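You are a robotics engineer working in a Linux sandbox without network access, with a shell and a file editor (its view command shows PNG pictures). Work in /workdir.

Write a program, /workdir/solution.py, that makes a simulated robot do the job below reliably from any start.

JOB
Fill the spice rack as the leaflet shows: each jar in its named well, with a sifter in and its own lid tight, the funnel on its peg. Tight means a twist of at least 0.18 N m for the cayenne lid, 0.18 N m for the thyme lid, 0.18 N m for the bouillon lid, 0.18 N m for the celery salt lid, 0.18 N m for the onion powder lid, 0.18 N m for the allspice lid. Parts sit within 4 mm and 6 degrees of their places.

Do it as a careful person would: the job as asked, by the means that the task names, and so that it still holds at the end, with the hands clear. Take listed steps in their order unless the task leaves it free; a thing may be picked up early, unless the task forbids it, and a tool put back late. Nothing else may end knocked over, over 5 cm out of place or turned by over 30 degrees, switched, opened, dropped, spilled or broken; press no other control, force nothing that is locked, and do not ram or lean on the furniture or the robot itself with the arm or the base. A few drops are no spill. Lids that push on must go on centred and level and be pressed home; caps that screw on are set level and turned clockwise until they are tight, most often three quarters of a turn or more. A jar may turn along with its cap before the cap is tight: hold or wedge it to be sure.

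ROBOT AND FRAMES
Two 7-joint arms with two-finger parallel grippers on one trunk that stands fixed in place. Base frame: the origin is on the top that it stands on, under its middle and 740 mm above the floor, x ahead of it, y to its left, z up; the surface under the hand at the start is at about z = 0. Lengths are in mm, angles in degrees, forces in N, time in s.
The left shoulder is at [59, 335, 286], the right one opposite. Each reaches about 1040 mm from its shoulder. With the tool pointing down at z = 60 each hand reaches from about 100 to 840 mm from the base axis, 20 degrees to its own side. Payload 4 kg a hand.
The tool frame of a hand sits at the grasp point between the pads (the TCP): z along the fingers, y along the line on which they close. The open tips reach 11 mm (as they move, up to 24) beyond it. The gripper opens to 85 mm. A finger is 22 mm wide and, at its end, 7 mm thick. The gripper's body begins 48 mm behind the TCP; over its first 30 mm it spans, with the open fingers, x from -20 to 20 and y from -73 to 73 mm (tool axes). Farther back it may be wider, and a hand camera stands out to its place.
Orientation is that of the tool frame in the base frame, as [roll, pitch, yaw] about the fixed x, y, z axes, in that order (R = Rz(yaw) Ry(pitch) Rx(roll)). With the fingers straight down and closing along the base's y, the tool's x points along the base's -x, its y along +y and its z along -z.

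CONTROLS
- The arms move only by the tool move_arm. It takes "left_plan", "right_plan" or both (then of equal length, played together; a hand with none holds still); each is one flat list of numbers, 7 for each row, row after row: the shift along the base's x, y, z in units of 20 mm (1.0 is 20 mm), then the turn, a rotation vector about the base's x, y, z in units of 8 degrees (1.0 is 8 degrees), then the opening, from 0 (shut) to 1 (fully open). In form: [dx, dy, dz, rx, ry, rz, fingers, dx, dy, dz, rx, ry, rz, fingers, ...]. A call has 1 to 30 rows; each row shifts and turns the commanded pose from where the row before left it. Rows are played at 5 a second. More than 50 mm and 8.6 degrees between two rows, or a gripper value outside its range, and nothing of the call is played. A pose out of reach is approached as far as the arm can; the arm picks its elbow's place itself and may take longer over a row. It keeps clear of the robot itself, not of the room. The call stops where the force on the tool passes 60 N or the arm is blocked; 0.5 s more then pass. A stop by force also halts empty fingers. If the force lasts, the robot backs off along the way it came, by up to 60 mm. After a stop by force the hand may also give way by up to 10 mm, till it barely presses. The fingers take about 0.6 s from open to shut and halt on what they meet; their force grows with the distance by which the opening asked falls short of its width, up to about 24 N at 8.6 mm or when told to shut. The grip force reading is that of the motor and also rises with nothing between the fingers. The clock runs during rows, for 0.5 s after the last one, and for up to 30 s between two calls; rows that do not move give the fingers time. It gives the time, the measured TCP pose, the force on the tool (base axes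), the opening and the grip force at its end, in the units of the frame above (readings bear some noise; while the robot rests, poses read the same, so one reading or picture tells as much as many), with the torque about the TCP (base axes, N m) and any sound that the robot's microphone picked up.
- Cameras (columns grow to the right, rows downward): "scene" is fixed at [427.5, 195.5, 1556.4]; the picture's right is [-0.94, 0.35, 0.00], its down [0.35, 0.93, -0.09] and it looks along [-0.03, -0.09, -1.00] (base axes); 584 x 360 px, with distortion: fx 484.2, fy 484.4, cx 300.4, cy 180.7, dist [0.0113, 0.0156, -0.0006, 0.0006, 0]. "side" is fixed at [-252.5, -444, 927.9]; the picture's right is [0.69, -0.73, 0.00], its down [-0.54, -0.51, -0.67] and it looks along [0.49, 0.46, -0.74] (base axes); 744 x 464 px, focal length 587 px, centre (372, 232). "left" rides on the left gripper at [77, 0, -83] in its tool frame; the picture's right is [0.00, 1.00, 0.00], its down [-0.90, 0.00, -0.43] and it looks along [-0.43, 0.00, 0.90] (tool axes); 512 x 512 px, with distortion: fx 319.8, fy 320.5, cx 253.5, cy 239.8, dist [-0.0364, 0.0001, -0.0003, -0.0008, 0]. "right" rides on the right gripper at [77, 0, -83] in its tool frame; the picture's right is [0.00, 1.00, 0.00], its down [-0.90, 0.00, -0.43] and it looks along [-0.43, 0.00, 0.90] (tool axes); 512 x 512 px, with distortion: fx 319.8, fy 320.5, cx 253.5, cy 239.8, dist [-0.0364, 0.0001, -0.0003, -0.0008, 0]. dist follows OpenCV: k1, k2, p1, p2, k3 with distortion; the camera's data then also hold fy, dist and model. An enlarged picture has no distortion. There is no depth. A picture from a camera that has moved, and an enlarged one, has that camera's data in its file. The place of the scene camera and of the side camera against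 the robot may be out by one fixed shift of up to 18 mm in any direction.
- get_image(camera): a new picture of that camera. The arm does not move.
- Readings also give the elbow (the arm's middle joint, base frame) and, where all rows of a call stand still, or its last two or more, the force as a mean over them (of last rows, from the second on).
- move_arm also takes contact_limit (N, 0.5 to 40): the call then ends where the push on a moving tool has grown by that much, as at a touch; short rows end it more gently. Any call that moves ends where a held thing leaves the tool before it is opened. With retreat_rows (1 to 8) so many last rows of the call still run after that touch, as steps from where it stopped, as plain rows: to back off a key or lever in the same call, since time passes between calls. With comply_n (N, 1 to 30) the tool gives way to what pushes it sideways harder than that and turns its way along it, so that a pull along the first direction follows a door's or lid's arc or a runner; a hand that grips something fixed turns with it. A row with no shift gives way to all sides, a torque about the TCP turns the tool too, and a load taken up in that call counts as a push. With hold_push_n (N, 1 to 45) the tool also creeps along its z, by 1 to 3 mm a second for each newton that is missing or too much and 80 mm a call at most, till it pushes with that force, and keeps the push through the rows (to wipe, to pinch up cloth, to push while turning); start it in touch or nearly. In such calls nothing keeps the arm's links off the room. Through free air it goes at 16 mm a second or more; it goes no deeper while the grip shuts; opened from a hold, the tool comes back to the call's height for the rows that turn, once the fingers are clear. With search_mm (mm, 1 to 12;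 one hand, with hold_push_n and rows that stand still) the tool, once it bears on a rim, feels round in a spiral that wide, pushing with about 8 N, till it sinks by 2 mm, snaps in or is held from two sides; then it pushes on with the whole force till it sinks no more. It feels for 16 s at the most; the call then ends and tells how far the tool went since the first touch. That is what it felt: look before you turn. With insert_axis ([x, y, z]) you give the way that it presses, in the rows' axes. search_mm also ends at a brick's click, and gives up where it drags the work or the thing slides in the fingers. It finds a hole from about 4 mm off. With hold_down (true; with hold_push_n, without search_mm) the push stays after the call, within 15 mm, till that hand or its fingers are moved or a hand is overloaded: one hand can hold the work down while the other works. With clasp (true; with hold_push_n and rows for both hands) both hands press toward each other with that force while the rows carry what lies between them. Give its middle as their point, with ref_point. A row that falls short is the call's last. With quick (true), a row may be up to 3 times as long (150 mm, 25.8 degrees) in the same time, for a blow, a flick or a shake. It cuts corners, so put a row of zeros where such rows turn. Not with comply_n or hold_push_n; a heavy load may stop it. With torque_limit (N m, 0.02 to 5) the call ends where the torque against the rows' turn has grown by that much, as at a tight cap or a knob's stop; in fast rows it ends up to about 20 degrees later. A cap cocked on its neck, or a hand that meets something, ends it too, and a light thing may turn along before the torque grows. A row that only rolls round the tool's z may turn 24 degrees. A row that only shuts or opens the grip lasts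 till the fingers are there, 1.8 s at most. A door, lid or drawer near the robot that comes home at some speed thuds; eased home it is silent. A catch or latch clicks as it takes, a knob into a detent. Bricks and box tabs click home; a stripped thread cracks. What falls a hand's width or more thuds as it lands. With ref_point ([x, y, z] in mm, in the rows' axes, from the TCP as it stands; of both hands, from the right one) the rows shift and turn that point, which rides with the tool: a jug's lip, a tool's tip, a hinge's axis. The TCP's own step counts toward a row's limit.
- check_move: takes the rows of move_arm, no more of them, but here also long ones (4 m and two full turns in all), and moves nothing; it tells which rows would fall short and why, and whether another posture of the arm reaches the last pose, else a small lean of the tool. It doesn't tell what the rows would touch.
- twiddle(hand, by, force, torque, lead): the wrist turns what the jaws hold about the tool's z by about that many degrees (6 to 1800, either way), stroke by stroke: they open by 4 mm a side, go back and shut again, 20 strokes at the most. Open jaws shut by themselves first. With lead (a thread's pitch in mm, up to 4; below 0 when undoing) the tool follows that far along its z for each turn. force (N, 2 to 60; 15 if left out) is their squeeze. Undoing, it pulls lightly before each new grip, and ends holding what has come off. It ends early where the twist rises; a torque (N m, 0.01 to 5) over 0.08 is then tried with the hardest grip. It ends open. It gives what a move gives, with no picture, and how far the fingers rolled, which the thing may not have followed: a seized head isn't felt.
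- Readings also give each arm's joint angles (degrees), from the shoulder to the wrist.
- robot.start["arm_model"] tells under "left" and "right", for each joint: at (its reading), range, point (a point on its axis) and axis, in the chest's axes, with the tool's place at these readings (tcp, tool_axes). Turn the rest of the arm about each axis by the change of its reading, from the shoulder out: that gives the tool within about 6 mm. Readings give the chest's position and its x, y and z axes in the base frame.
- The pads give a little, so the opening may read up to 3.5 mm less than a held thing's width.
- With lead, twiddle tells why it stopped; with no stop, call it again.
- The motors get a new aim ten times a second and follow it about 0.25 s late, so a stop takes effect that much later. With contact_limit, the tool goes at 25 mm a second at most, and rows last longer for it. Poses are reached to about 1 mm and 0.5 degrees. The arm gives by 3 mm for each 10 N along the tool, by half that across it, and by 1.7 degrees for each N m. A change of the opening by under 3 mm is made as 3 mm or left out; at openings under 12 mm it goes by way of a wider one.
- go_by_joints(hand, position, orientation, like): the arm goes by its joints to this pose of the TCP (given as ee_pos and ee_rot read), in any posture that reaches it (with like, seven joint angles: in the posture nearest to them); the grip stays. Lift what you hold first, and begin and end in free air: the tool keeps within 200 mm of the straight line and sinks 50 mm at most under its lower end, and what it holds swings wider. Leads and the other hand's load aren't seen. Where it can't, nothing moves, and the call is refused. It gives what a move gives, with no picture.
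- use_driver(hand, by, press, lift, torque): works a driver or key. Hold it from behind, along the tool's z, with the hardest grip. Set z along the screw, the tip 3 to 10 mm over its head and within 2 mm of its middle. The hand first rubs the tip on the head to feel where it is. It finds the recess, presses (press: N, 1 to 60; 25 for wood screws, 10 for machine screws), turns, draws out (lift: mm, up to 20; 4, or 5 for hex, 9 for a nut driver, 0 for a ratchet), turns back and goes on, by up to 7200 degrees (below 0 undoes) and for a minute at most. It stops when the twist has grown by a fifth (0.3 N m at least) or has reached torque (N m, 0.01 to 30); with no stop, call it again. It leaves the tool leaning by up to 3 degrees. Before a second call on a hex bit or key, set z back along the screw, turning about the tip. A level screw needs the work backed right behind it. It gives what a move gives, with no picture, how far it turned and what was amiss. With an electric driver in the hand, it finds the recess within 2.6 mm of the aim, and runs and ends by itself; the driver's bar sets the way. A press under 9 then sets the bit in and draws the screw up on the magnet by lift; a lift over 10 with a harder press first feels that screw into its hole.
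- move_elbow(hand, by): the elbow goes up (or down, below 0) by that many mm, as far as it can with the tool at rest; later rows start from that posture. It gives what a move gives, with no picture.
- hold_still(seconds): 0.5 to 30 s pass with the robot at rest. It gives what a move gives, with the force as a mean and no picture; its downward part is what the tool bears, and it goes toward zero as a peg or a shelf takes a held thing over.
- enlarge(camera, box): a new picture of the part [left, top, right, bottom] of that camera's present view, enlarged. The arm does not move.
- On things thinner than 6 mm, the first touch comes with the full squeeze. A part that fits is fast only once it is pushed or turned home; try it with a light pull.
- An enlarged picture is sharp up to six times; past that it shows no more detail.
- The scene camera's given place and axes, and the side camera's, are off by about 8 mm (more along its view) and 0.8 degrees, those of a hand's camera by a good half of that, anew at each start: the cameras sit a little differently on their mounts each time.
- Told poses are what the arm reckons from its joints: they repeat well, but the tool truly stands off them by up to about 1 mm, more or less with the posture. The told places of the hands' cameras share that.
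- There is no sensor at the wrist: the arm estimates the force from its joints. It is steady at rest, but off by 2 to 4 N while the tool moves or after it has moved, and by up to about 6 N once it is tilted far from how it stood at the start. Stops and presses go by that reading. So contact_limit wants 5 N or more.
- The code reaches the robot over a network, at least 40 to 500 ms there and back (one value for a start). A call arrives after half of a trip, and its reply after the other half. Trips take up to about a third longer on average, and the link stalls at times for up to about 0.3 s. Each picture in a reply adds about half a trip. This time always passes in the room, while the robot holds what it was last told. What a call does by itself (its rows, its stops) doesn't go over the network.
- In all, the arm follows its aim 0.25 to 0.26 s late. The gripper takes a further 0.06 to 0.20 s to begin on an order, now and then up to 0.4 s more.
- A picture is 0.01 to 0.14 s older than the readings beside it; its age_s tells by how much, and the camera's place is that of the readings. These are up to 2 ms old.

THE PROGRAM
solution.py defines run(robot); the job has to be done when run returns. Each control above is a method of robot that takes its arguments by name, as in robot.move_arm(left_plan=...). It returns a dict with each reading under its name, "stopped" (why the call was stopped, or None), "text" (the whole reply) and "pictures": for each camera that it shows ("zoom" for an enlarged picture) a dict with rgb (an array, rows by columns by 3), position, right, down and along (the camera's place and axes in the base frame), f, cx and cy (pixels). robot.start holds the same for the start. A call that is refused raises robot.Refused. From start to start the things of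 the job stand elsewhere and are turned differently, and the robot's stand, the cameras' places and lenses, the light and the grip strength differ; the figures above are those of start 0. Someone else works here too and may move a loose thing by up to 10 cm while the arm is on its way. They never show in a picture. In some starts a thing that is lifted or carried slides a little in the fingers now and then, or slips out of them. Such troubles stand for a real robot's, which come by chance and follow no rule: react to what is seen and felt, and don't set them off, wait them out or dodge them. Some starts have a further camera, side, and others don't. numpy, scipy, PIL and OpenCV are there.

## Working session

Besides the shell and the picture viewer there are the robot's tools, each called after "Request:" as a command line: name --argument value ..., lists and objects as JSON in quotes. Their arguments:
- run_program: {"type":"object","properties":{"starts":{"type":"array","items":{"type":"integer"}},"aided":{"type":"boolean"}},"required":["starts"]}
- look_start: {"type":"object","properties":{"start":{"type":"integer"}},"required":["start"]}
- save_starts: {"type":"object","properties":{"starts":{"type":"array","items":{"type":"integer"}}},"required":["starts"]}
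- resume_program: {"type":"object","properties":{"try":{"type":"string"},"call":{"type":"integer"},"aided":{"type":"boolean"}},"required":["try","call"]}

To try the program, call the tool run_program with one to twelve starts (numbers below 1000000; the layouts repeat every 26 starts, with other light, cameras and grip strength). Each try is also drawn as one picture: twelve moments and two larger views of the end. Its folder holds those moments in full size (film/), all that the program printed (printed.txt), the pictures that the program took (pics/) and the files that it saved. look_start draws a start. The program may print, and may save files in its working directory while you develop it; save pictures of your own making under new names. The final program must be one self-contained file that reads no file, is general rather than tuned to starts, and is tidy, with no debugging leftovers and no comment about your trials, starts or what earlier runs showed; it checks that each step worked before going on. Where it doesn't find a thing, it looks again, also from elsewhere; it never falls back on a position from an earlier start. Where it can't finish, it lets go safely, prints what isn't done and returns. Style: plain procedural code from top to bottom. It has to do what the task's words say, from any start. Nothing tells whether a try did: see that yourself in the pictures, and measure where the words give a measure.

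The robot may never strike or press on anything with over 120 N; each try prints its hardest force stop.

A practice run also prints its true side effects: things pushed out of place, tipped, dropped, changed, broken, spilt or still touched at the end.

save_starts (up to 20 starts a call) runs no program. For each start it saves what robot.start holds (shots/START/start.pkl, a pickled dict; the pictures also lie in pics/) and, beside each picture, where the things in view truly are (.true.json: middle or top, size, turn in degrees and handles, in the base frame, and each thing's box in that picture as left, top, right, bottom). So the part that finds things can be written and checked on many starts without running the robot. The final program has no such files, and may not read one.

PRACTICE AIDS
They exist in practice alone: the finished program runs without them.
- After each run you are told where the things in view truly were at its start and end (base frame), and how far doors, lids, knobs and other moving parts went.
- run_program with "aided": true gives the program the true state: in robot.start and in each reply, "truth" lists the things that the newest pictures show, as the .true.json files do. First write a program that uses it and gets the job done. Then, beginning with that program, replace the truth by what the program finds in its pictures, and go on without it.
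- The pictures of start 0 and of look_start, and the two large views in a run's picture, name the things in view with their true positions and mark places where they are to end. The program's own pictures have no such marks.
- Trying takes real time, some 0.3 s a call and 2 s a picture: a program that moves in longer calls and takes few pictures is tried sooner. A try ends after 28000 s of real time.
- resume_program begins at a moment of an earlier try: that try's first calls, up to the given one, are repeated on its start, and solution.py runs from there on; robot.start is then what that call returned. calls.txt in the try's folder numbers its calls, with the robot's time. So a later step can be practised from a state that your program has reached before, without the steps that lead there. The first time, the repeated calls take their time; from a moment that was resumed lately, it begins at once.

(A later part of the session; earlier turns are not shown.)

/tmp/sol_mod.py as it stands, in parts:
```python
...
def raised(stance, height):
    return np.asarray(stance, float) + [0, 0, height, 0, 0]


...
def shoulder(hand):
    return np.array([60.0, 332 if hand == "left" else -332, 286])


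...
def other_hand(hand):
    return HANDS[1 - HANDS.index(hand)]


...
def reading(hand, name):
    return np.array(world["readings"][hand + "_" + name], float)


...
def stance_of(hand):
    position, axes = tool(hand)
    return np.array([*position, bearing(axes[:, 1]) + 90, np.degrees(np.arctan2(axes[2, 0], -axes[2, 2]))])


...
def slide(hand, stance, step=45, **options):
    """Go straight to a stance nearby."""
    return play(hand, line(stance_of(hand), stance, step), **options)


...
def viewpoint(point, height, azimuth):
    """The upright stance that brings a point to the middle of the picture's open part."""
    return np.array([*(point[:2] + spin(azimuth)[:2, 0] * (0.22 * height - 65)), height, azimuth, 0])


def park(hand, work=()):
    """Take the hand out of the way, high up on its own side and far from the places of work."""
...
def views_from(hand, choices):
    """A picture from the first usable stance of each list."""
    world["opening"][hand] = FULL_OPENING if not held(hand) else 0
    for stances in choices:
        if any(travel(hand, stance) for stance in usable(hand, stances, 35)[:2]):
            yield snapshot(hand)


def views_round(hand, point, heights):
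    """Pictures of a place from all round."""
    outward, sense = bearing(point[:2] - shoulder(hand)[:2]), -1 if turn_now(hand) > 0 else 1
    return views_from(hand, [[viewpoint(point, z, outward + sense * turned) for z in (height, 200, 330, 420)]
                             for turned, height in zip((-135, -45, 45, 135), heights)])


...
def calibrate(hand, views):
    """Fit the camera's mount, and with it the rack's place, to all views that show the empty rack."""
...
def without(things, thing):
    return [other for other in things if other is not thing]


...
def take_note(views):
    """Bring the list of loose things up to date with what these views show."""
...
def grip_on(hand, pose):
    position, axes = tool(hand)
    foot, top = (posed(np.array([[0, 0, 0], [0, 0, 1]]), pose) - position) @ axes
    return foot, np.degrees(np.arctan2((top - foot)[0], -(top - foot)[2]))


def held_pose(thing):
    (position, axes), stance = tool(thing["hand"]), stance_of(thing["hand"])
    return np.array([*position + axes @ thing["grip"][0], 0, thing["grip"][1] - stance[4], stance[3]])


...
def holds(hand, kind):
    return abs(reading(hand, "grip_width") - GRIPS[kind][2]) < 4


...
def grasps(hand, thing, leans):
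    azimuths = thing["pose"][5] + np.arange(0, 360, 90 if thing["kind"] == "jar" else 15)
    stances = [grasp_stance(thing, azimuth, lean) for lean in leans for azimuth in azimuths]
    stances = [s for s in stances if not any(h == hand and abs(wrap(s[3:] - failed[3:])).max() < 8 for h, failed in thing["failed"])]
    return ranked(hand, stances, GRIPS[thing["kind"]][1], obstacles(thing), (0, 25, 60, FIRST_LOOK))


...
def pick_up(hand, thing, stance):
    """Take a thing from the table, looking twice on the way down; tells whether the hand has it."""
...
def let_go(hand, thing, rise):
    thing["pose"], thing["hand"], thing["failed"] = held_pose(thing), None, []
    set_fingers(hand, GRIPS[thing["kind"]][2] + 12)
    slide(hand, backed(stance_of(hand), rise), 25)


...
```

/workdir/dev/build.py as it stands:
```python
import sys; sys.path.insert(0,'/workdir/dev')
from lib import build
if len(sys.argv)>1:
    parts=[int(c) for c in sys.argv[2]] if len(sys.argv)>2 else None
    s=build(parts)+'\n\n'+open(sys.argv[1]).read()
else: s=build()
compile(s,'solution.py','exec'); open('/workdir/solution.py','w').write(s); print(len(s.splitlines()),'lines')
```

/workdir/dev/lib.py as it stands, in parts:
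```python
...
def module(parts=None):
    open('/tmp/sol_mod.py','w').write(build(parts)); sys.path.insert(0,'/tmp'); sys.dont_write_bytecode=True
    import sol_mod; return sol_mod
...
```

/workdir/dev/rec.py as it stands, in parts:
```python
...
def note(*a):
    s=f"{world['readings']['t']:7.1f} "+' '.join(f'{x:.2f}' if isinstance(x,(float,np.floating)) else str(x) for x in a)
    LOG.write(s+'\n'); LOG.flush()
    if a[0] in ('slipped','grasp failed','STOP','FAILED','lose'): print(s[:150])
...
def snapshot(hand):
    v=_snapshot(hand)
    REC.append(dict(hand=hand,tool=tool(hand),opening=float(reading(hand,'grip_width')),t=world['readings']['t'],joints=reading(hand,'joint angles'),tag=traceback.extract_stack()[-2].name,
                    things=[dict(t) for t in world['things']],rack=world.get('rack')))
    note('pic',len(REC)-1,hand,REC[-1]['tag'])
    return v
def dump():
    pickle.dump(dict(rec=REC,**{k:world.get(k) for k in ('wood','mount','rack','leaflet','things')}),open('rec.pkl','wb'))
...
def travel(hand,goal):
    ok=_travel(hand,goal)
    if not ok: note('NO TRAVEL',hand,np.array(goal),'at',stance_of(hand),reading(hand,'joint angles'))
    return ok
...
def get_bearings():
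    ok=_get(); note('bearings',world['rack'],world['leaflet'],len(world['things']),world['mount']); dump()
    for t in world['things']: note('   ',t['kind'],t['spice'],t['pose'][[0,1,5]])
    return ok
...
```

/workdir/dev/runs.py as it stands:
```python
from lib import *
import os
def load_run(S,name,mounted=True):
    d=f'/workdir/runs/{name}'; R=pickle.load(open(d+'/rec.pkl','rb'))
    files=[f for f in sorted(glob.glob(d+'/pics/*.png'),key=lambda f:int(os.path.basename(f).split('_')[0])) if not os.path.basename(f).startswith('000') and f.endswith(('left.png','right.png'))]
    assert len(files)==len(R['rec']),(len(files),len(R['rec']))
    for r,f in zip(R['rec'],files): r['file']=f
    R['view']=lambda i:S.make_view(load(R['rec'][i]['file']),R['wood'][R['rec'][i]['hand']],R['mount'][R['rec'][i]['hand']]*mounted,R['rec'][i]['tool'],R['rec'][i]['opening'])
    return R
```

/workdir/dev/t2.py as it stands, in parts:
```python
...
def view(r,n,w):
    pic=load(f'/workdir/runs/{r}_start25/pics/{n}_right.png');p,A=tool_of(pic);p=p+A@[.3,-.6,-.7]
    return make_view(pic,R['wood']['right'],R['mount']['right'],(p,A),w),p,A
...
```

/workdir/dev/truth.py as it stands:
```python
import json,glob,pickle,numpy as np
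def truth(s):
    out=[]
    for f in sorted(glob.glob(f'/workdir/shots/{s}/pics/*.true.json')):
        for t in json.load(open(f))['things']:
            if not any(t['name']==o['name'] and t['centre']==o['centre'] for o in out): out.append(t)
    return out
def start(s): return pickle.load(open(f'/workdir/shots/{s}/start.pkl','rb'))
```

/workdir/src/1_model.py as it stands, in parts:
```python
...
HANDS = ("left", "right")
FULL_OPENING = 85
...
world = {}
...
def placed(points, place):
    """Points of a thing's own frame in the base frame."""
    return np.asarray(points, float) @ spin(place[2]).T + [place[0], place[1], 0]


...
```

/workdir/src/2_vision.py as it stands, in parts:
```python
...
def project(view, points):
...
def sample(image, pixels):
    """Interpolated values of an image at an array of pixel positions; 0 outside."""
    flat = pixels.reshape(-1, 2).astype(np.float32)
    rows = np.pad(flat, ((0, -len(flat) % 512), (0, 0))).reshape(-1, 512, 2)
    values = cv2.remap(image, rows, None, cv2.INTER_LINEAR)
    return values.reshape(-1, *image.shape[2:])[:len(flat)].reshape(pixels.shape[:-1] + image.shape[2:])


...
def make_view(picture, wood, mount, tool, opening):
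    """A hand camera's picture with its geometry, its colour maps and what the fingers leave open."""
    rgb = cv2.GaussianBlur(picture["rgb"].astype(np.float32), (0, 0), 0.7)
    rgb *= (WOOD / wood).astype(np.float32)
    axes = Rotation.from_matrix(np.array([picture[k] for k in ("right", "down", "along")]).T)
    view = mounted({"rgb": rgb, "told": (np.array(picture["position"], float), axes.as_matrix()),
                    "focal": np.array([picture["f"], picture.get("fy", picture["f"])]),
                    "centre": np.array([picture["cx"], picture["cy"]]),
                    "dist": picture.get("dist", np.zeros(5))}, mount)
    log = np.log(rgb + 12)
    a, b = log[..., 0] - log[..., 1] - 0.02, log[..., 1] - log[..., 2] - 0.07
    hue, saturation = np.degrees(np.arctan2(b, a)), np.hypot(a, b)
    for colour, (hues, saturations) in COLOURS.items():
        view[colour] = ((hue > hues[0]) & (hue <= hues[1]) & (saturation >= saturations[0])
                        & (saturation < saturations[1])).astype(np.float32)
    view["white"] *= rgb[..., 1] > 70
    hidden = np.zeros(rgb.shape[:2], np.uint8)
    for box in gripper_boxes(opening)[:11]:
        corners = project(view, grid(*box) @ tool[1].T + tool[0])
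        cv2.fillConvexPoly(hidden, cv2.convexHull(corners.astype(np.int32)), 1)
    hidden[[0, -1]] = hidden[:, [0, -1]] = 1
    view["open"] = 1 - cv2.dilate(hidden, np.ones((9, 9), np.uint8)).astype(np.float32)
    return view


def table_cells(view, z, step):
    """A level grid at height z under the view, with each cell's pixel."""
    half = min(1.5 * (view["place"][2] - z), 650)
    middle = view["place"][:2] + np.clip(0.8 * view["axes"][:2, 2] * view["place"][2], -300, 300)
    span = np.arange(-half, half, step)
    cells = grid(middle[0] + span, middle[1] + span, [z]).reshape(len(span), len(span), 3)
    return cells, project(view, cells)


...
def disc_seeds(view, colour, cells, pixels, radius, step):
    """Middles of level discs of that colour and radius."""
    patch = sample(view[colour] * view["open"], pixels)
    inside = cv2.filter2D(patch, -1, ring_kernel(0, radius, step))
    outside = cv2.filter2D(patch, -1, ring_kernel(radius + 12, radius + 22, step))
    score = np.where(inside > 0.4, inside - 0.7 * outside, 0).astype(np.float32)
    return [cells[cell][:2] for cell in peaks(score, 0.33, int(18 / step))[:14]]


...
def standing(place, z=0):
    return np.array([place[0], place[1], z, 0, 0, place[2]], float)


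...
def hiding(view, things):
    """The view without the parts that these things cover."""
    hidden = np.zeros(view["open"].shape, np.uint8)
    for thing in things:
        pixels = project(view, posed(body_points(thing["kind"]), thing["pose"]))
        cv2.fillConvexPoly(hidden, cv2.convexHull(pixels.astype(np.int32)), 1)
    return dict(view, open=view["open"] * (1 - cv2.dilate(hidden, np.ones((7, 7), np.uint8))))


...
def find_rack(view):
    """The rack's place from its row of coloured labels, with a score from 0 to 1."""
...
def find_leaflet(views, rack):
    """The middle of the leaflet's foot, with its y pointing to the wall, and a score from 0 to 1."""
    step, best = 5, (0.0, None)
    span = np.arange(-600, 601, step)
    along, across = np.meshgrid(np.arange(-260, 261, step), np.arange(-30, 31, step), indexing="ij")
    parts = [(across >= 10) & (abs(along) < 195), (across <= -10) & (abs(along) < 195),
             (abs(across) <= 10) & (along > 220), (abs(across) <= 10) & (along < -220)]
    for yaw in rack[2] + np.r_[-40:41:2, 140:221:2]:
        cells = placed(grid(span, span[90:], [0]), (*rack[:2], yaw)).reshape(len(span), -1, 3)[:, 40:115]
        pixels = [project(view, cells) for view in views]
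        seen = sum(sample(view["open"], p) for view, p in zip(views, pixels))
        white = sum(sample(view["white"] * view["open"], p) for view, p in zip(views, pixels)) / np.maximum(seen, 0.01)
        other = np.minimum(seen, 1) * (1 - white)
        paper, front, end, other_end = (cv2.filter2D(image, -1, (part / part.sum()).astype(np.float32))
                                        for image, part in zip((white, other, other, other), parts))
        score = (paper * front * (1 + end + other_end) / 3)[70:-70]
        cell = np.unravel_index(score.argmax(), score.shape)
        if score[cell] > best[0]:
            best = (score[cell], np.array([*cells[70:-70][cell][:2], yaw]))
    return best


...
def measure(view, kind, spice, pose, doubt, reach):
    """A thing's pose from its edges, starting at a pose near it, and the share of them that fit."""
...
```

Request:
run_program --starts '[3,5,7,8,9,10,11,12,13,14,15,16]'

```text
start 3: the simulator could not run this start; take another

start 5: the program did not end by itself; ended at 109 s after 55 calls; force stops 0; side effects: none; picture: runs/021_start5/film.png
truly, at the start (base frame, mm): spice rack middle [381.0, 5.0, 31.0], turned -92.0 degrees; cayenne jar middle [548.0, 321.0, 41.0], turned 170.0 degrees; jar sifter middle [292.0, 372.0, 8.0], turned -116.0 degrees; thyme jar middle [304.0, 477.0, 41.0], turned -106.0 degrees; jar sifter middle [443.0, 235.0, 8.0], turned 166.0 degrees; bouillon jar middle [373.0, 224.0, 41.0], turned -43.0 degrees; jar sifter middle [182.0, 160.0, 8.0], turned 130.0 degrees; celery salt jar middle [211.0, 336.0, 41.0], turned 69.0 degrees; jar sifter middle [394.0, -201.0, 8.0], turned -47.0 degrees; onion powder jar middle [238.0, 235.0, 41.0],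 turned -77.0 degrees; jar sifter middle [186.0, 56.0, 8.0], turned -121.0 degrees; allspice jar middle [91.0, 131.0, 41.0], turned -5.0 degrees; jar sifter middle [282.0, -262.0, 8.0], turned 105.0 degrees; spice funnel middle [135.0, -40.0, 25.0], turned 4.0 degrees; cayenne lid middle [446.0, -324.0, 11.0], turned 76.0 degrees; thyme lid middle [212.0, -119.0, 11.0], turned 124.0 degrees
truly, at the end (base frame, mm): spice rack middle [381.0, 5.0, 31.0], turned -92.0 degrees; cayenne jar middle [548.0, 321.0, 41.0], turned 170.0 degrees; jar sifter middle [292.0, 372.0, 8.0], turned -116.0 degrees; thyme jar middle [304.0, 477.0, 41.0], turned -106.0 degrees; jar sifter middle [443.0, 235.0, 8.0], turned 166.0 degrees; bouillon jar middle [373.0, 224.0, 41.0], turned -43.0 degrees; jar sifter middle [182.0, 160.0, 8.0], turned 130.0 degrees; celery salt jar middle [211.0, 336.0, 41.0], turned 69.0 degrees; jar sifter middle [394.0, -201.0, 8.0], turned -47.0 degrees; onion powder jar middle [238.0, 235.0, 41.0], turned -77.0 degrees; jar sifter middle [186.0, 56.0, 8.0], turned -121.0 degrees; allspice jar middle [91.0, 131.0, 41.0], turned -5.0 degrees; jar sifter middle [282.0, -262.0, 8.0], turned 105.0 degrees; spice funnel middle [135.0, -40.0, 25.0], turned 4.0 degrees; cayenne lid middle [446.0, -324.0, 11.0], turned 76.0 degrees; thyme lid middle [212.0, -119.0, 11.0], turned 124.0 degrees

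start 7: the program ran to its end; ended at 1191 s after 416 calls; force stops 0; side effects: none; picture: runs/021_start7/film.png
truly, at the start (base frame, mm): spice rack middle [383.0, 118.0, 31.0], turned -93.0 degrees; cayenne jar middle [418.0, 402.0, 41.0], turned 168.0 degrees; jar sifter middle [232.0, 352.0, 8.0], turned -90.0 degrees; thyme jar middle [298.0, 428.0, 41.0], turned -156.0 degrees; jar sifter middle [495.0, 436.0, 8.0], turned 22.0 degrees; bouillon jar middle [252.0, 157.0, 41.0], turned 159.0 degrees; jar sifter middle [105.0, 446.0, 8.0], turned 5.0 degrees; celery salt jar middle [537.0, 551.0, 41.0], turned -150.0 degrees; jar sifter middle [213.0, 227.0, 8.0], turned -18.0 degrees; onion powder jar middle [203.0, 611.0, 41.0], turned 123.0 degrees; jar sifter middle [545.0, -132.0, 8.0], turned 70.0 degrees; allspice jar middle [288.0, 541.0, 41.0], turned -37.0 degrees; jar sifter middle [295.0, -174.0, 8.0], turned 29.0 degrees; spice funnel middle [135.0, 172.0, 25.0], turned 55.0 degrees; cayenne lid middle [377.0, -108.0, 11.0], turned -152.0 degrees; thyme lid middle [148.0, 27.0, 11.0], turned 90.0 degrees
truly, at the end (base frame, mm): spice rack middle [383.0, 118.0, 31.0], turned -93.0 degrees; cayenne jar middle [437.0, 217.0, 85.0], turned 177.0 degrees; jar sifter middle [355.0, 151.0, 93.0], turned 159.0 degrees; thyme jar middle [434.0, 147.0, 85.0], turned 177.0 degrees; jar sifter middle [430.0, 77.0, 125.0], turned 2.0 degrees; bouillon jar middle [430.0, 77.0, 85.0], turned 177.0 degrees; jar sifter middle [360.0, 221.0, 93.0], turned -71.0 degrees; celery salt jar middle [360.0, 221.0, 53.0], turned 178.0 degrees; jar sifter middle [352.0, 81.0, 93.0], turned -99.0 degrees; onion powder jar middle [356.0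, 152.0, 53.0], turned 88.0 degrees; jar sifter middle [437.0, 217.0, 125.0], turned 140.0 degrees; allspice jar middle [352.0, 81.0, 53.0], turned -92.0 degrees; jar sifter middle [433.0, 147.0, 125.0], turned 86.0 degrees; spice funnel middle [348.0, 12.0, 37.0], turned 97.0 degrees; cayenne lid middle [437.0, 217.0, 126.0], turned -144.0 degrees; thyme lid middle [434.0, 147.0, 126.0], turned 157.0 degrees
  399.5 grasp failed jar [ 0.   0.1 -0.1  0.   0.1] 61.6
  408.1 lose jar celery salt [535.2 550.8]
The rack is filled.
t 1191.0

start 8: the program ran to its end; ended at 1171 s after 413 calls; force stops 0; side effects: none; picture: runs/021_start8/film.png
truly, at the start (base frame, mm): spice rack middle [413.0, 64.0, 31.0], turned -84.0 degrees; cayenne jar middle [428.0, 359.0, 41.0], turned -115.0 degrees; jar sifter middle [398.0, 496.0, 8.0], turned 153.0 degrees; thyme jar middle [343.0, 419.0, 41.0], turned 153.0 degrees; jar sifter middle [457.0, 260.0, 8.0], turned -109.0 degrees; bouillon jar middle [228.0, 370.0, 41.0], turned -132.0 degrees; jar sifter middle [531.0, 267.0, 8.0], turned -2.0 degrees; celery salt jar middle [124.0, 229.0, 41.0], turned -122.0 degrees; jar sifter middle [496.0, -464.0, 8.0], turned -45.0 degrees; onion powder jar middle [258.0, 294.0, 41.0], turned -15.0 degrees; jar sifter middle [152.0, -201.0, 8.0], turned -87.0 degrees; allspice jar middle [262.0, 120.0, 41.0], turned -121.0 degrees; jar sifter middle [70.0, -217.0, 8.0], turned 142.0 degrees; spice funnel middle [89.0, 86.0, 25.0], turned 38.0 degrees; cayenne lid middle [518.0, -298.0, 11.0], turned -136.0 degrees; thyme lid middle [298.0, -303.0, 11.0], turned -136.0 degrees
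truly, at the end (base frame, mm): spice rack middle [413.0, 64.0, 31.0], turned -84.0 degrees; cayenne jar middle [451.0, 170.0, 85.0], turned -83.0 degrees; jar sifter middle [459.0, 101.0, 125.0], turned 133.0 degrees; thyme jar middle [459.0, 101.0, 85.0], turned -174.0 degrees; jar sifter middle [381.0, 93.0, 93.0], turned 157.0 degrees; bouillon jar middle [465.0, 31.0, 85.0], turned -174.0 degrees; jar sifter middle [451.0, 170.0, 125.0], turned 18.0 degrees; celery salt jar middle [373.0, 162.0, 53.0], turned -83.0 degrees; jar sifter middle [466.0, 31.0, 125.0], turned -24.0 degrees; onion powder jar middle [381.0, 93.0, 53.0], turned -83.0 degrees; jar sifter middle [388.0, 23.0, 93.0], turned -34.0 degrees; allspice jar middle [388.0, 23.0, 53.0], turned -82.0 degrees; jar sifter middle [374.0, 162.0, 93.0], turned -150.0 degrees; spice funnel middle [395.0, -47.0, 37.0], turned -44.0 degrees; cayenne lid middle [451.0, 170.0, 126.0], turned -176.0 degrees; thyme lid middle [459.0, 101.0, 126.0], turned -100.0 degrees
  668.8 STOP go_by_joints [array([286. , 558.8, 379.9,  45.2,  -0.1])] refused: it found no way there; nothing moved
The rack is filled.
t 1170.7

start 9: the program did not end by itself; ended at 102 s after 53 calls; force stops 0; side effects: none; picture: runs/021_start9/film.png
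truly, at the start (base frame, mm): spice rack middle [342.0, 156.0, 31.0], turned -92.0 degrees; cayenne jar middle [395.0, 451.0, 41.0], turned 100.0 degrees; jar sifter middle [101.0, 189.0, 8.0], turned 2.0 degrees; thyme jar middle [521.0, 481.0, 41.0], turned -17.0 degrees; jar sifter middle [193.0, 257.0, 8.0], turned 3.0 degrees; bouillon jar middle [464.0, 345.0, 41.0], turned -172.0 degrees; jar sifter middle [213.0, 538.0, 8.0], turned -97.0 degrees; celery salt jar middle [299.0, 538.0, 41.0], turned 131.0 degrees; jar sifter middle [200.0, 152.0, 8.0], turned -64.0 degrees; onion powder jar middle [140.0, 409.0, 41.0], turned -164.0 degrees; jar sifter middle [435.0, -196.0, 8.0], turned 44.0 degrees; allspice jar middle [260.0, 437.0, 41.0], turned -14.0 degrees; jar sifter middle [223.0, -112.0, 8.0], turned -35.0 degrees; spice funnel middle [356.0, 377.0, 25.0], turned 14.0 degrees; cayenne lid middle [595.0, -73.0, 11.0], turned -45.0 degrees; thyme lid middle [310.0, -40.0, 11.0], turned -42.0 degrees
truly, at the end (base frame, mm): spice rack middle [342.0, 156.0, 31.0], turned -92.0 degrees; cayenne jar middle [395.0, 451.0, 41.0], turned 100.0 degrees; jar sifter middle [101.0, 189.0, 8.0], turned 2.0 degrees; thyme jar middle [521.0, 481.0, 41.0], turned -17.0 degrees; jar sifter middle [193.0, 257.0, 8.0], turned 3.0 degrees; bouillon jar middle [464.0, 345.0, 41.0], turned -172.0 degrees; jar sifter middle [213.0, 538.0, 8.0], turned -97.0 degrees; celery salt jar middle [299.0, 538.0, 41.0], turned 131.0 degrees; jar sifter middle [200.0, 152.0, 8.0], turned -64.0 degrees; onion powder jar middle [140.0, 409.0, 41.0], turned -164.0 degrees; jar sifter middle [435.0, -196.0, 8.0], turned 44.0 degrees; allspice jar middle [260.0, 437.0, 41.0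], turned -14.0 degrees; jar sifter middle [223.0, -112.0, 8.0], turned -35.0 degrees; spice funnel middle [356.0, 377.0, 25.0], turned 14.0 degrees; cayenne lid middle [595.0, -73.0, 11.0], turned -45.0 degrees; thyme lid middle [310.0, -40.0, 11.0], turned -42.0 degrees

start 10: the program ran to its end; ended at 1077 s after 393 calls; force stops 0; side effects: none; picture: runs/021_start10/film.png
truly, at the start (base frame, mm): spice rack middle [411.0, 52.0, 31.0], turned -82.0 degrees; cayenne jar middle [363.0, 437.0, 41.0], turned -119.0 degrees; jar sifter middle [448.0, 406.0, 8.0], turned 42.0 degrees; thyme jar middle [264.0, 153.0, 41.0], turned 115.0 degrees; jar sifter middle [254.0, 301.0, 8.0], turned 62.0 degrees; bouillon jar middle [372.0, 344.0, 41.0], turned 138.0 degrees; jar sifter middle [175.0, 378.0, 8.0], turned -66.0 degrees; celery salt jar middle [446.0, 535.0, 41.0], turned -101.0 degrees; jar sifter middle [622.0, -283.0, 8.0], turned -175.0 degrees; onion powder jar middle [425.0, 266.0, 41.0], turned 27.0 degrees; jar sifter middle [267.0, -250.0, 8.0], turned 88.0 degrees; allspice jar middle [121.0, 159.0, 41.0], turned -11.0 degrees; jar sifter middle [404.0, -357.0, 8.0], turned -97.0 degrees; spice funnel middle [265.0, -89.0, 25.0], turned -75.0 degrees; cayenne lid middle [99.0, -12.0, 11.0], turned -98.0 degrees; thyme lid middle [281.0, -392.0, 11.0], turned 46.0 degrees
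truly, at the end (base frame, mm): spice rack middle [412.0, 52.0, 31.0], turned -83.0 degrees; cayenne jar middle [447.0, 160.0, 85.0], turned -171.0 degrees; jar sifter middle [465.0, 20.0, 125.0], turned 36.0 degrees; thyme jar middle [456.0, 91.0, 85.0], turned -172.0 degrees; jar sifter middle [378.0, 80.0, 93.0], turned -4.0 degrees; bouillon jar middle [465.0, 21.0, 85.0], turned -171.0 degrees; jar sifter middle [369.0, 149.0, 93.0], turned -166.0 degrees; celery salt jar middle [369.0, 150.0, 53.0], turned -83.0 degrees; jar sifter middle [388.0, 11.0, 93.0], turned -164.0 degrees; onion powder jar middle [379.0, 80.0, 53.0], turned 99.0 degrees; jar sifter middle [456.0, 90.0, 125.0], turned 171.0 degrees; allspice jar middle [388.0, 11.0, 53.0], turned -171.0 degrees; jar sifter middle [447.0, 159.0, 125.0], turned -87.0 degrees; spice funnel middle [396.0, -60.0, 37.0], turned -97.0 degrees; cayenne lid middle [447.0, 160.0, 126.0], turned -140.0 degrees; thyme lid middle [456.0, 91.0, 126.0], turned 97.0 degrees
The rack is filled.
t 1077.2

start 11: the program ran to its end; ended at 1068 s after 390 calls; force stops 0; side effects: none; picture: runs/021_start11/film.png
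truly, at the start (base frame, mm): spice rack middle [413.0, -143.0, 31.0], turned -85.0 degrees; cayenne jar middle [118.0, -28.0, 41.0], turned 95.0 degrees; jar sifter middle [506.0, 153.0, 8.0], turned -70.0 degrees; thyme jar middle [186.0, 106.0, 41.0], turned -128.0 degrees; jar sifter middle [416.0, 234.0, 8.0], turned -59.0 degrees; bouillon jar middle [437.0, 135.0, 41.0], turned -102.0 degrees; jar sifter middle [266.0, -168.0, 8.0], turned -78.0 degrees; celery salt jar middle [308.0, 230.0, 41.0], turned 9.0 degrees; jar sifter middle [225.0, -583.0, 8.0], turned 31.0 degrees; onion powder jar middle [343.0, 149.0, 41.0], turned -180.0 degrees; jar sifter middle [83.0, -455.0, 8.0], turned -147.0 degrees; allspice jar middle [334.0, 80.0, 41.0], turned 32.0 degrees; jar sifter middle [401.0, -420.0, 8.0], turned -45.0 degrees; spice funnel middle [349.0, -341.0, 25.0], turned -102.0 degrees; cayenne lid middle [259.0, -412.0, 11.0], turned -28.0 degrees; thyme lid middle [403.0, -607.0, 11.0], turned -6.0 degrees
truly, at the end (base frame, mm): spice rack middle [413.0, -143.0, 31.0], turned -85.0 degrees; cayenne jar middle [453.0, -37.0, 85.0], turned 95.0 degrees; jar sifter middle [387.0, -183.0, 93.0], turned -110.0 degrees; thyme jar middle [459.0, -107.0, 85.0], turned -85.0 degrees; jar sifter middle [381.0, -113.0, 93.0], turned -116.0 degrees; bouillon jar middle [465.0, -176.0, 85.0], turned -84.0 degrees; jar sifter middle [459.0, -107.0, 125.0], turned -118.0 degrees; celery salt jar middle [375.0, -44.0, 53.0], turned 5.0 degrees; jar sifter middle [465.0, -176.0, 125.0], turned 97.0 degrees; onion powder jar middle [381.0, -113.0, 53.0], turned -84.0 degrees; jar sifter middle [376.0, -44.0, 93.0], turned -66.0 degrees; allspice jar middle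 [387.0, -183.0, 53.0], turned 96.0 degrees; jar sifter middle [453.0, -37.0, 125.0], turned 5.0 degrees; spice funnel middle [393.0, -253.0, 37.0], turned -97.0 degrees; cayenne lid middle [453.0, -37.0, 126.0], turned -56.0 degrees; thyme lid middle [459.0, -107.0, 126.0], turned -3.0 degrees
The rack is filled.
t 1068.0

start 12: the program ran to its end; ended at 1285 s after 434 calls; force stops 0; side effects: none; picture: runs/021_start12/film.png
truly, at the start (base frame, mm): spice rack middle [380.0, -29.0, 31.0], turned 77.0 degrees; cayenne jar middle [115.0, 223.0, 41.0], turned -166.0 degrees; jar sifter middle [213.0, 25.0, 8.0], turned -9.0 degrees; thyme jar middle [335.0, 293.0, 41.0], turned -159.0 degrees; jar sifter middle [180.0, 368.0, 8.0], turned 66.0 degrees; bouillon jar middle [433.0, 296.0, 41.0], turned -176.0 degrees; jar sifter middle [397.0, 178.0, 8.0], turned -57.0 degrees; celery salt jar middle [202.0, 124.0, 41.0], turned -158.0 degrees; jar sifter middle [213.0, -248.0, 8.0], turned 53.0 degrees; onion powder jar middle [297.0, 216.0, 41.0], turned 154.0 degrees; jar sifter middle [350.0, -309.0, 8.0], turned 178.0 degrees; allspice jar middle [534.0, 320.0, 41.0], turned 78.0 degrees; jar sifter middle [359.0, -235.0, 8.0], turned 22.0 degrees; spice funnel middle [136.0, -188.0, 25.0], turned 20.0 degrees; cayenne lid middle [452.0, -255.0, 11.0], turned 138.0 degrees; thyme lid middle [282.0, -384.0, 11.0], turned 99.0 degrees
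truly, at the end (base frame, mm): spice rack middle [381.0, -29.0, 31.0], turned 77.0 degrees; cayenne jar middle [310.0, -117.0, 85.0], turned -102.0 degrees; jar sifter middle [311.0, -118.0, 125.0], turned 38.0 degrees; thyme jar middle [325.0, -49.0, 85.0], turned 167.0 degrees; jar sifter middle [386.0, -135.0, 93.0], turned 21.0 degrees; bouillon jar middle [341.0, 19.0, 85.0], turned 169.0 degrees; jar sifter middle [417.0, 1.0, 93.0], turned -41.0 degrees; celery salt jar middle [386.0, -135.0, 53.0], turned -104.0 degrees; jar sifter middle [341.0, 19.0, 125.0], turned 118.0 degrees; onion powder jar middle [402.0, -66.0, 53.0], turned 169.0 degrees; jar sifter middle [402.0, -67.0, 93.0], turned 158.0 degrees; allspice jar middle [417.0, 2.0, 53.0], turned 76.0 degrees; jar sifter middle [325.0, -49.0, 125.0], turned 69.0 degrees; spice funnel middle [434.0, 71.0, 37.0], turned 56.0 degrees; cayenne lid middle [310.0, -117.0, 126.0], turned 49.0 degrees; thyme lid middle [325.0, -49.0, 126.0], turned 113.0 degrees
 1038.3 slipped lid [ 280.4 -379.2   51.6  -75.1   14.9] 35.6
The rack is filled.
t 1284.5

start 13: the simulator could not run this start; take another

start 14: the simulator could not run this start; take another

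start 15: the simulator could not run this start; take another

start 16: the program ran to its end; ended at 1105 s after 408 calls; force stops 0; side effects: none; picture: runs/021_start16/film.png
truly, at the start (base frame, mm): spice rack middle [394.0, 82.0, 31.0], turned -105.0 degrees; cayenne jar middle [419.0, 455.0, 41.0], turned -128.0 degrees; jar sifter middle [124.0, 88.0, 8.0], turned 141.0 degrees; thyme jar middle [210.0, 242.0, 41.0], turned -21.0 degrees; jar sifter middle [393.0, 340.0, 8.0], turned -30.0 degrees; bouillon jar middle [279.0, 353.0, 41.0], turned -55.0 degrees; jar sifter middle [216.0, 36.0, 8.0], turned -62.0 degrees; celery salt jar middle [508.0, 297.0, 41.0], turned 47.0 degrees; jar sifter middle [182.0, -191.0, 8.0], turned -172.0 degrees; onion powder jar middle [243.0, 464.0, 41.0], turned 96.0 degrees; jar sifter middle [211.0, -56.0, 8.0], turned -49.0 degrees; allspice jar middle [557.0, 419.0, 41.0], turned 16.0 degrees; jar sifter middle [333.0, -435.0, 8.0], turned -171.0 degrees; spice funnel middle [333.0, -162.0, 25.0], turned 146.0 degrees; cayenne lid middle [555.0, -275.0, 11.0], turned -72.0 degrees; thyme lid middle [453.0, -152.0, 11.0], turned -135.0 degrees
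truly, at the end (base frame, mm): spice rack middle [394.0, 82.0, 31.0], turned -105.0 degrees; cayenne jar middle [467.0, 168.0, 85.0], turned 167.0 degrees; jar sifter middle [432.0, 32.0, 125.0], turned -159.0 degrees; thyme jar middle [450.0, 100.0, 85.0], turned -103.0 degrees; jar sifter middle [450.0, 100.0, 125.0], turned -42.0 degrees; bouillon jar middle [432.0, 33.0, 85.0], turned -104.0 degrees; jar sifter middle [375.0, 120.0, 93.0], turned -19.0 degrees; celery salt jar middle [392.0, 188.0, 53.0], turned 77.0 degrees; jar sifter middle [468.0, 168.0, 125.0], turned -112.0 degrees; onion powder jar middle [374.0, 120.0, 53.0], turned 76.0 degrees; jar sifter middle [356.0, 52.0, 93.0], turned 14.0 degrees; allspice jar middle [356.0, 52.0, 53.0], turned -13.0 degrees; jar sifter middle [392.0, 188.0, 93.0], turned -169.0 degrees; spice funnel middle [339.0, -15.0, 37.0], turned -170.0 degrees; cayenne lid middle [467.0, 168.0, 126.0], turned 136.0 degrees; thyme lid middle [450.0, 100.0, 126.0], turned 135.0 degrees
  278.3 lose jar thyme [230.7 254.9]
The rack is filled.
t 1105.4
```

```bash
cd /workdir; cat runs/021_start5/printed.txt | tail -5; tail -n 3 runs/021_start5/log.txt runs/021_start9/log.txt; tail -n 2 runs/021_start5/calls.txt; cat /sys/fs/cgroup/memory.events /sys/fs/cgroup/memory.max /sys/fs/cgroup/memory.peak 2>/dev/null; dmesg 2>/dev/null | tail -3; df -h /workdir | tail -1; du -sh runs; cat dev/t3.py
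```

```text
==> runs/021_start5/log.txt <==
  105.5 elbow right [-72.2  12.2   3.8  75.7  -0.8  92.4 -89. ]
  105.5 pic 20 right views_from
  108.6 pic 21 right views_from

==> runs/021_start9/log.txt <==
   93.0 pic 18 right views_from
   95.7 pic 19 right views_from
  101.5 elbow right [-72.3  12.1   3.5  75.6  -0.3  92.3 -89.5]
54 108.6 s move_arm
55 108.9 s get_image
/dev/vda        252G  2.6G   79G   4% /
817M	runs
from runs import *
from truth import truth
import time
S=module();np.set_printoptions(precision=1,suppress=True,linewidth=200)
for s in (0,6,20,25,1,4):
    R=load_run(S,f'018_start{s}');S.world.update(rack=R['rack'],leaflet=R['leaflet'],things=[],misses=[],ground=[])
    t=time.time();S.take_note([R['view'](k) for k in range(len(R['rec']))]);T=truth(s);out=[]
    for th in S.world['things']:
        m=[np.hypot(*(th['pose'][:2]-t['centre'][:2])) for t in T if t['name'].endswith(th['kind']) and (th['spice'] is None or t['name'].startswith(th['spice']))]
        if not m or min(m)>3: out.append((th['kind'],th['spice'],th['pose'][:2],min(m+[999])))
    print(s,len(S.world['things']),round(time.time()-t),out)
    pickle.dump({k:S.world[k] for k in ('rack','leaflet','things','ground')},open(f'/tmp/w{s}.pkl','wb'))
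```

```bash
cd /workdir; grep -v " pic " runs/021_start12/log.txt | awk '$1>1020 && $1<1110' | cut -c1-150; echo;  grep -v " pic " runs/021_start7/log.txt | awk '$1>385 && $1<440' | cut -c1-150; echo; for s in 7 8 10 11 12 16; do echo == $s; grep -E "insert|held" runs/021_start$s/log.txt | python3 -c "
import sys,re
n={};out=[]
for l in sys.stdin:
    w=l.replace('[',' ').replace(']',' ').split()
    if w[1]=='insert': n[w[2]]=n.get(w[2],0)+1
    elif abs(float(w[5]))>1.3 or abs(float(w[3]))>2.2 or abs(float(w[6]))>1.5 or float(w[7])<.75: out.append(l.strip())
print(n);print('\n'.join(out))"; done
```

```text
 1020.2 twiddle 448.00 the twist at the wrist rose to the torque asked for [ -0.9   0.7 -10.5 130.2  -0.2]
 1021.8 check lid bouillon [ 1.   0.1 -3.6  0.   0.   0. ] 0.85
 1021.8 done lid bouillon
 1021.8 take lid thyme left [ 281.9 -378.9   31.8  285.    15. ]
 1027.0 locate lid thyme [ 282.1 -384.     0. ] [ 0. -0.  0.] 1.00
 1031.5 locate lid thyme [ 282.2 -384.1    0. ] [ 0.1 -0.1  0. ] 0.96
 1038.3 slipped lid [ 280.4 -379.2   51.6  -75.1   14.9] 35.6
 1046.9 elbow left [-15.9   0.1  29.9  93.    0.1  86.7   0.8]
 1050.1 take lid thyme left [ 276.1 -382.1   31.8  285.    15. ]
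 1059.1 elbow right [-56.2   0.   39.4  93.2   0.   86.8   0.5]
 1064.7 locate lid thyme [ 276.4 -387.9    0. ] [-0. -0.  0.] 1.00
 1069.1 locate lid thyme [ 276.1 -388.     0. ] [-0.2 -0.1  0. ] 1.00
 1090.1 take lid thyme left [ 233.9 -258.3   32.5  284.9    0. ]
 1091.7 locate lid thyme [ 233.3 -258.1    0. ] [-0.  0.  0.] 1.00
 1096.2 locate lid thyme [ 233.4 -258.2    0. ] [ 0.2 -0.1  0. ] 1.00
 1107.5 held lid [ 0.  -0.2 -0.4] 0.81 1.00
 1107.5 seat lid thyme [ 0.8 -0.4 -0.1  0.   0.   0. ] 1.00

  387.2 locate jar celery salt [535.4 550.8  30.2] [-0.  -0.3  3.2] 0.95
  392.8 locate jar celery salt [535.2 550.8  30.5] [-0.2  0.   0.3] 0.94
  399.5 grasp failed jar [ 0.   0.1 -0.1  0.   0.1] 61.6
  401.8 take jar celery salt left [535.2 550.8  72.1 300.5   0. ]
  408.1 lose jar celery salt [535.2 550.8]
  408.1 take jar celery salt left [466.5 520.7  72.1  27.    0. ]
  411.4 locate jar celery salt [467.  520.6  30.8] [1.  0.8 3.8] 0.95
  416.1 locate jar celery salt [467.1 520.9  30.6] [ 0.1  0.3 -0.2] 0.94
  426.1 held jar [-1.  -1.5 -0.7] 0.30 0.95
  426.1 seat jar celery salt [-0.2 -0.4  0.2  0.   0.   0.1] 0.90
  433.6 insert jar [0. 0.] touch 0.79 gap 0.79 [   0.9    0.6    0.8 -359.5   -0.2] [-0.7  0.7  8.3]
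  437.1 check jar celery salt [ 0.9 -0.3  0.2  0.   0.   0.3] 0.98
  437.1 done jar celery salt
  437.1 take sifter bouillon left [493.8 436.2  32.1  15.    0. ]

== 7
{'jar': 6, 'sifter': 6, 'lid': 6, 'funnel': 1}
338.4 held jar [ 0.7 -1.2 -0.9] -2.70 0.95
== 8
{'jar': 6, 'sifter': 6, 'lid': 7, 'funnel': 1}
997.9 held lid [-1.7 -0.7 -1.5] 2.65 0.89
== 10
{'jar': 6, 'sifter': 6, 'lid': 6, 'funnel': 1}
621.5 held lid [-1.4  0.4 -0.2] -1.01 0.53
999.9 held lid [-0.7 -0.9 -1.4] 1.59 0.81
== 11
{'jar': 6, 'sifter': 6, 'lid': 6, 'funnel': 1}

== 12
{'jar': 7, 'sifter': 6, 'lid': 6, 'funnel': 1}
267.1 held jar [ 0.1 -0.  -1.4] 0.08 0.90
698.7 held lid [ 0.4  0.5 -0.2] 0.73 0.64
== 16
{'jar': 6, 'sifter': 6, 'lid': 6, 'funnel': 1}
357.8 held jar [ 2.1  0.2 -0.4] -3.11 0.98
403.7 held jar [ 0.9  0.  -1.5] -0.18 0.98
```

```bash
cd /workdir; cat > dev/t6.py <<'E'
from runs import *
import time,resource
S=module();np.set_printoptions(precision=1,suppress=True,linewidth=200)
mem=lambda:resource.getrusage(0).ru_maxrss//1024
print('start',mem())
R=load_run(S,'021_start7');S.world.update(rack=R['rack'],leaflet=R['leaflet'],things=[],misses=[],ground=[],calibrated=False,mount={})
t=time.process_time();V=[R['view'](k) for k in range(22)];print('views',mem(),time.process_time()-t)
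t=time.process_time();S.find_rack(V[0]);print('rack',mem(),time.process_time()-t)
t=time.process_time();S.find_leaflet(V[:2],R['rack']);print('leaflet',mem(),time.process_time()-t)
t=time.process_time();S.calibrate('left',V[2:12]);print('calib',mem(),time.process_time()-t)
t=time.process_time();S.take_note(V);print('note',mem(),time.process_time()-t,len(S.world['things']))
E
cd dev; python3 t6.py; free -m | head -2; cd ..; python3 - <<'E'
def sub(f,a,b,n=1):
    s=open(f).read(); assert s.count(a)>=1,(f,a); open(f,'w').write(s.replace(a,b) if n==0 else s.replace(a,b,n))
V='src/2_vision.py'
sub(V,"values = cv2.remap(image, rows","values = cv2.remap(image.astype(np.float32, copy=False), rows")
sub(V,"""        view[colour] = ((hue > hues[0]) & (hue <= hues[1]) & (saturation >= saturations[0])
                        & (saturation < saturations[1])).astype(np.float32)
    view["white"] *= rgb""","""        view[colour] = (hue > hues[0]) & (hue <= hues[1]) & (saturation >= saturations[0]) & (saturation < saturations[1])
    view["white"] &= rgb""")
sub(V,"""view["open"] = 1 - cv2.dilate(hidden, np.ones((9, 9), np.uint8)).astype(np.float32)""","""view["open"] = cv2.dilate(hidden, np.ones((9, 9), np.uint8)) == 0""")
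sub(V,"""open=view["open"] * (1 - cv2.dilate(hidden, np.ones((7, 7), np.uint8))))""","""open=view["open"] & (cv2.dilate(hidden, np.ones((7, 7), np.uint8)) == 0))""")
sub(V,"""view[colour] * view["open"]""","""view[colour] & view["open"]""")
sub(V,"""view["white"] * view["open"]""","""view["white"] & view["open"]""")
sub(V,"""    return cells, project(view, cells)""","""    return cells, np.vstack([project(view, rows).astype(np.float32) for rows in np.array_split(cells, 16)])""")
E
cd dev; python3 t6.py
```

```text
start 90
views 433 0.506297923
rack 467 0.07881786700000015
leaflet 467 0.640037475
calib 473 0.9592990289999999
note 532 28.148807561 19
               total        used        free      shared  buff/cache   available
Mem:            3984         387        3476          13         343        3596
start 90
views 236 0.38700787200000003
rack 251 0.06493350799999997
leaflet 251 0.641594329
calib 257 0.8903557100000001
note 285 28.439822343 19
```

```bash
cd /workdir; cat > dev/droptest.py <<'E'

def survey_drop(hand, thing, near):
    note('DROP', thing['kind'], thing['spice'], near[:3])
    above = [viewpoint(near, z, stance_of(hand)[3]) for z in (260, 330)]
    for v in itertools.chain(views_from(hand, [above]), views_round(hand, near, (200,) * 4)):
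        take_note([v])
    note('truth', [t for t in world['readings'].get('truth', []) if t['name'].endswith(thing['kind']) and (thing['spice'] or '') in t['name']])
    dump()

def still_holds(hand, thing):
    if holds(hand, thing["kind"]):
        return True
    note("slipped", thing["kind"], stance_of(hand), reading(hand, "grip_width"))
    thing["pose"], thing["hand"] = held_pose(thing), None
    world["things"] = without(world["things"], thing)
    survey_drop(hand, thing, thing['pose'])
    return False

def _run(robot):
    world.update(robot=robot, readings=dict(robot.start), opening=dict.fromkeys(HANDS, FULL_OPENING), hand=HANDS[0],
                 wood={}, mount={hand: np.zeros(6) for hand in HANDS}, calibrated=False,
                 rack=None, leaflet=None, things=[], misses=[], ground=[])
    get_bearings()
    rng = np.random.default_rng(1)
    hand = 'left'; n = 0
    while world['readings']['t'] < 900:
        if n % 12 == 0:
            hand = other_hand(hand); park(other_hand(hand))
        n += 1
        kind = ('jar', 'lid', 'sifter', 'funnel', 'lid', 'jar')[n % 6]
        things = [t for t in world['things'] if t['kind'] == kind]
        rng.shuffle(things)
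        for thing in things:
            g = grasps(hand, thing, [0])[:1]
            if g and np.hypot(*(thing['pose'][:2] - shoulder(other_hand(hand))[:2])) > 300: break
        else:
            continue
        park(other_hand(hand), [g[0][1]])
        if not pick_up(hand, thing, g[0][1]) or not still_holds(hand, thing):
            continue
        home = raised(stance_of(hand), -20)
        goal = np.array([*placed((-32, 0, 0), world['rack'])[:2], 220, home[3], 0])
        travel(hand, goal)
        if not still_holds(hand, thing): continue
        pose, fit = measure(snapshot(hand), kind, thing["spice"], held_pose(thing), (4, 4, 4, 0, 3, 0), 3)
        note('held', kind, grip_on(hand, pose)[0] - thing['grip'][0], grip_on(hand, pose)[1], fit)
        travel(hand, raised(home, 20))
        if not still_holds(hand, thing): continue
        slide(hand, raised(home, -3), 4, contact_limit=6)
        let_go(hand, thing, 60)
        thing["pose"] = standing(thing["pose"][[0, 1, 5]])
    dump()
E
cat dev/rec.py dev/droptest.py > /tmp/dt.py; python3 dev/build.py /tmp/dt.py
```

```text
1614 lines
```

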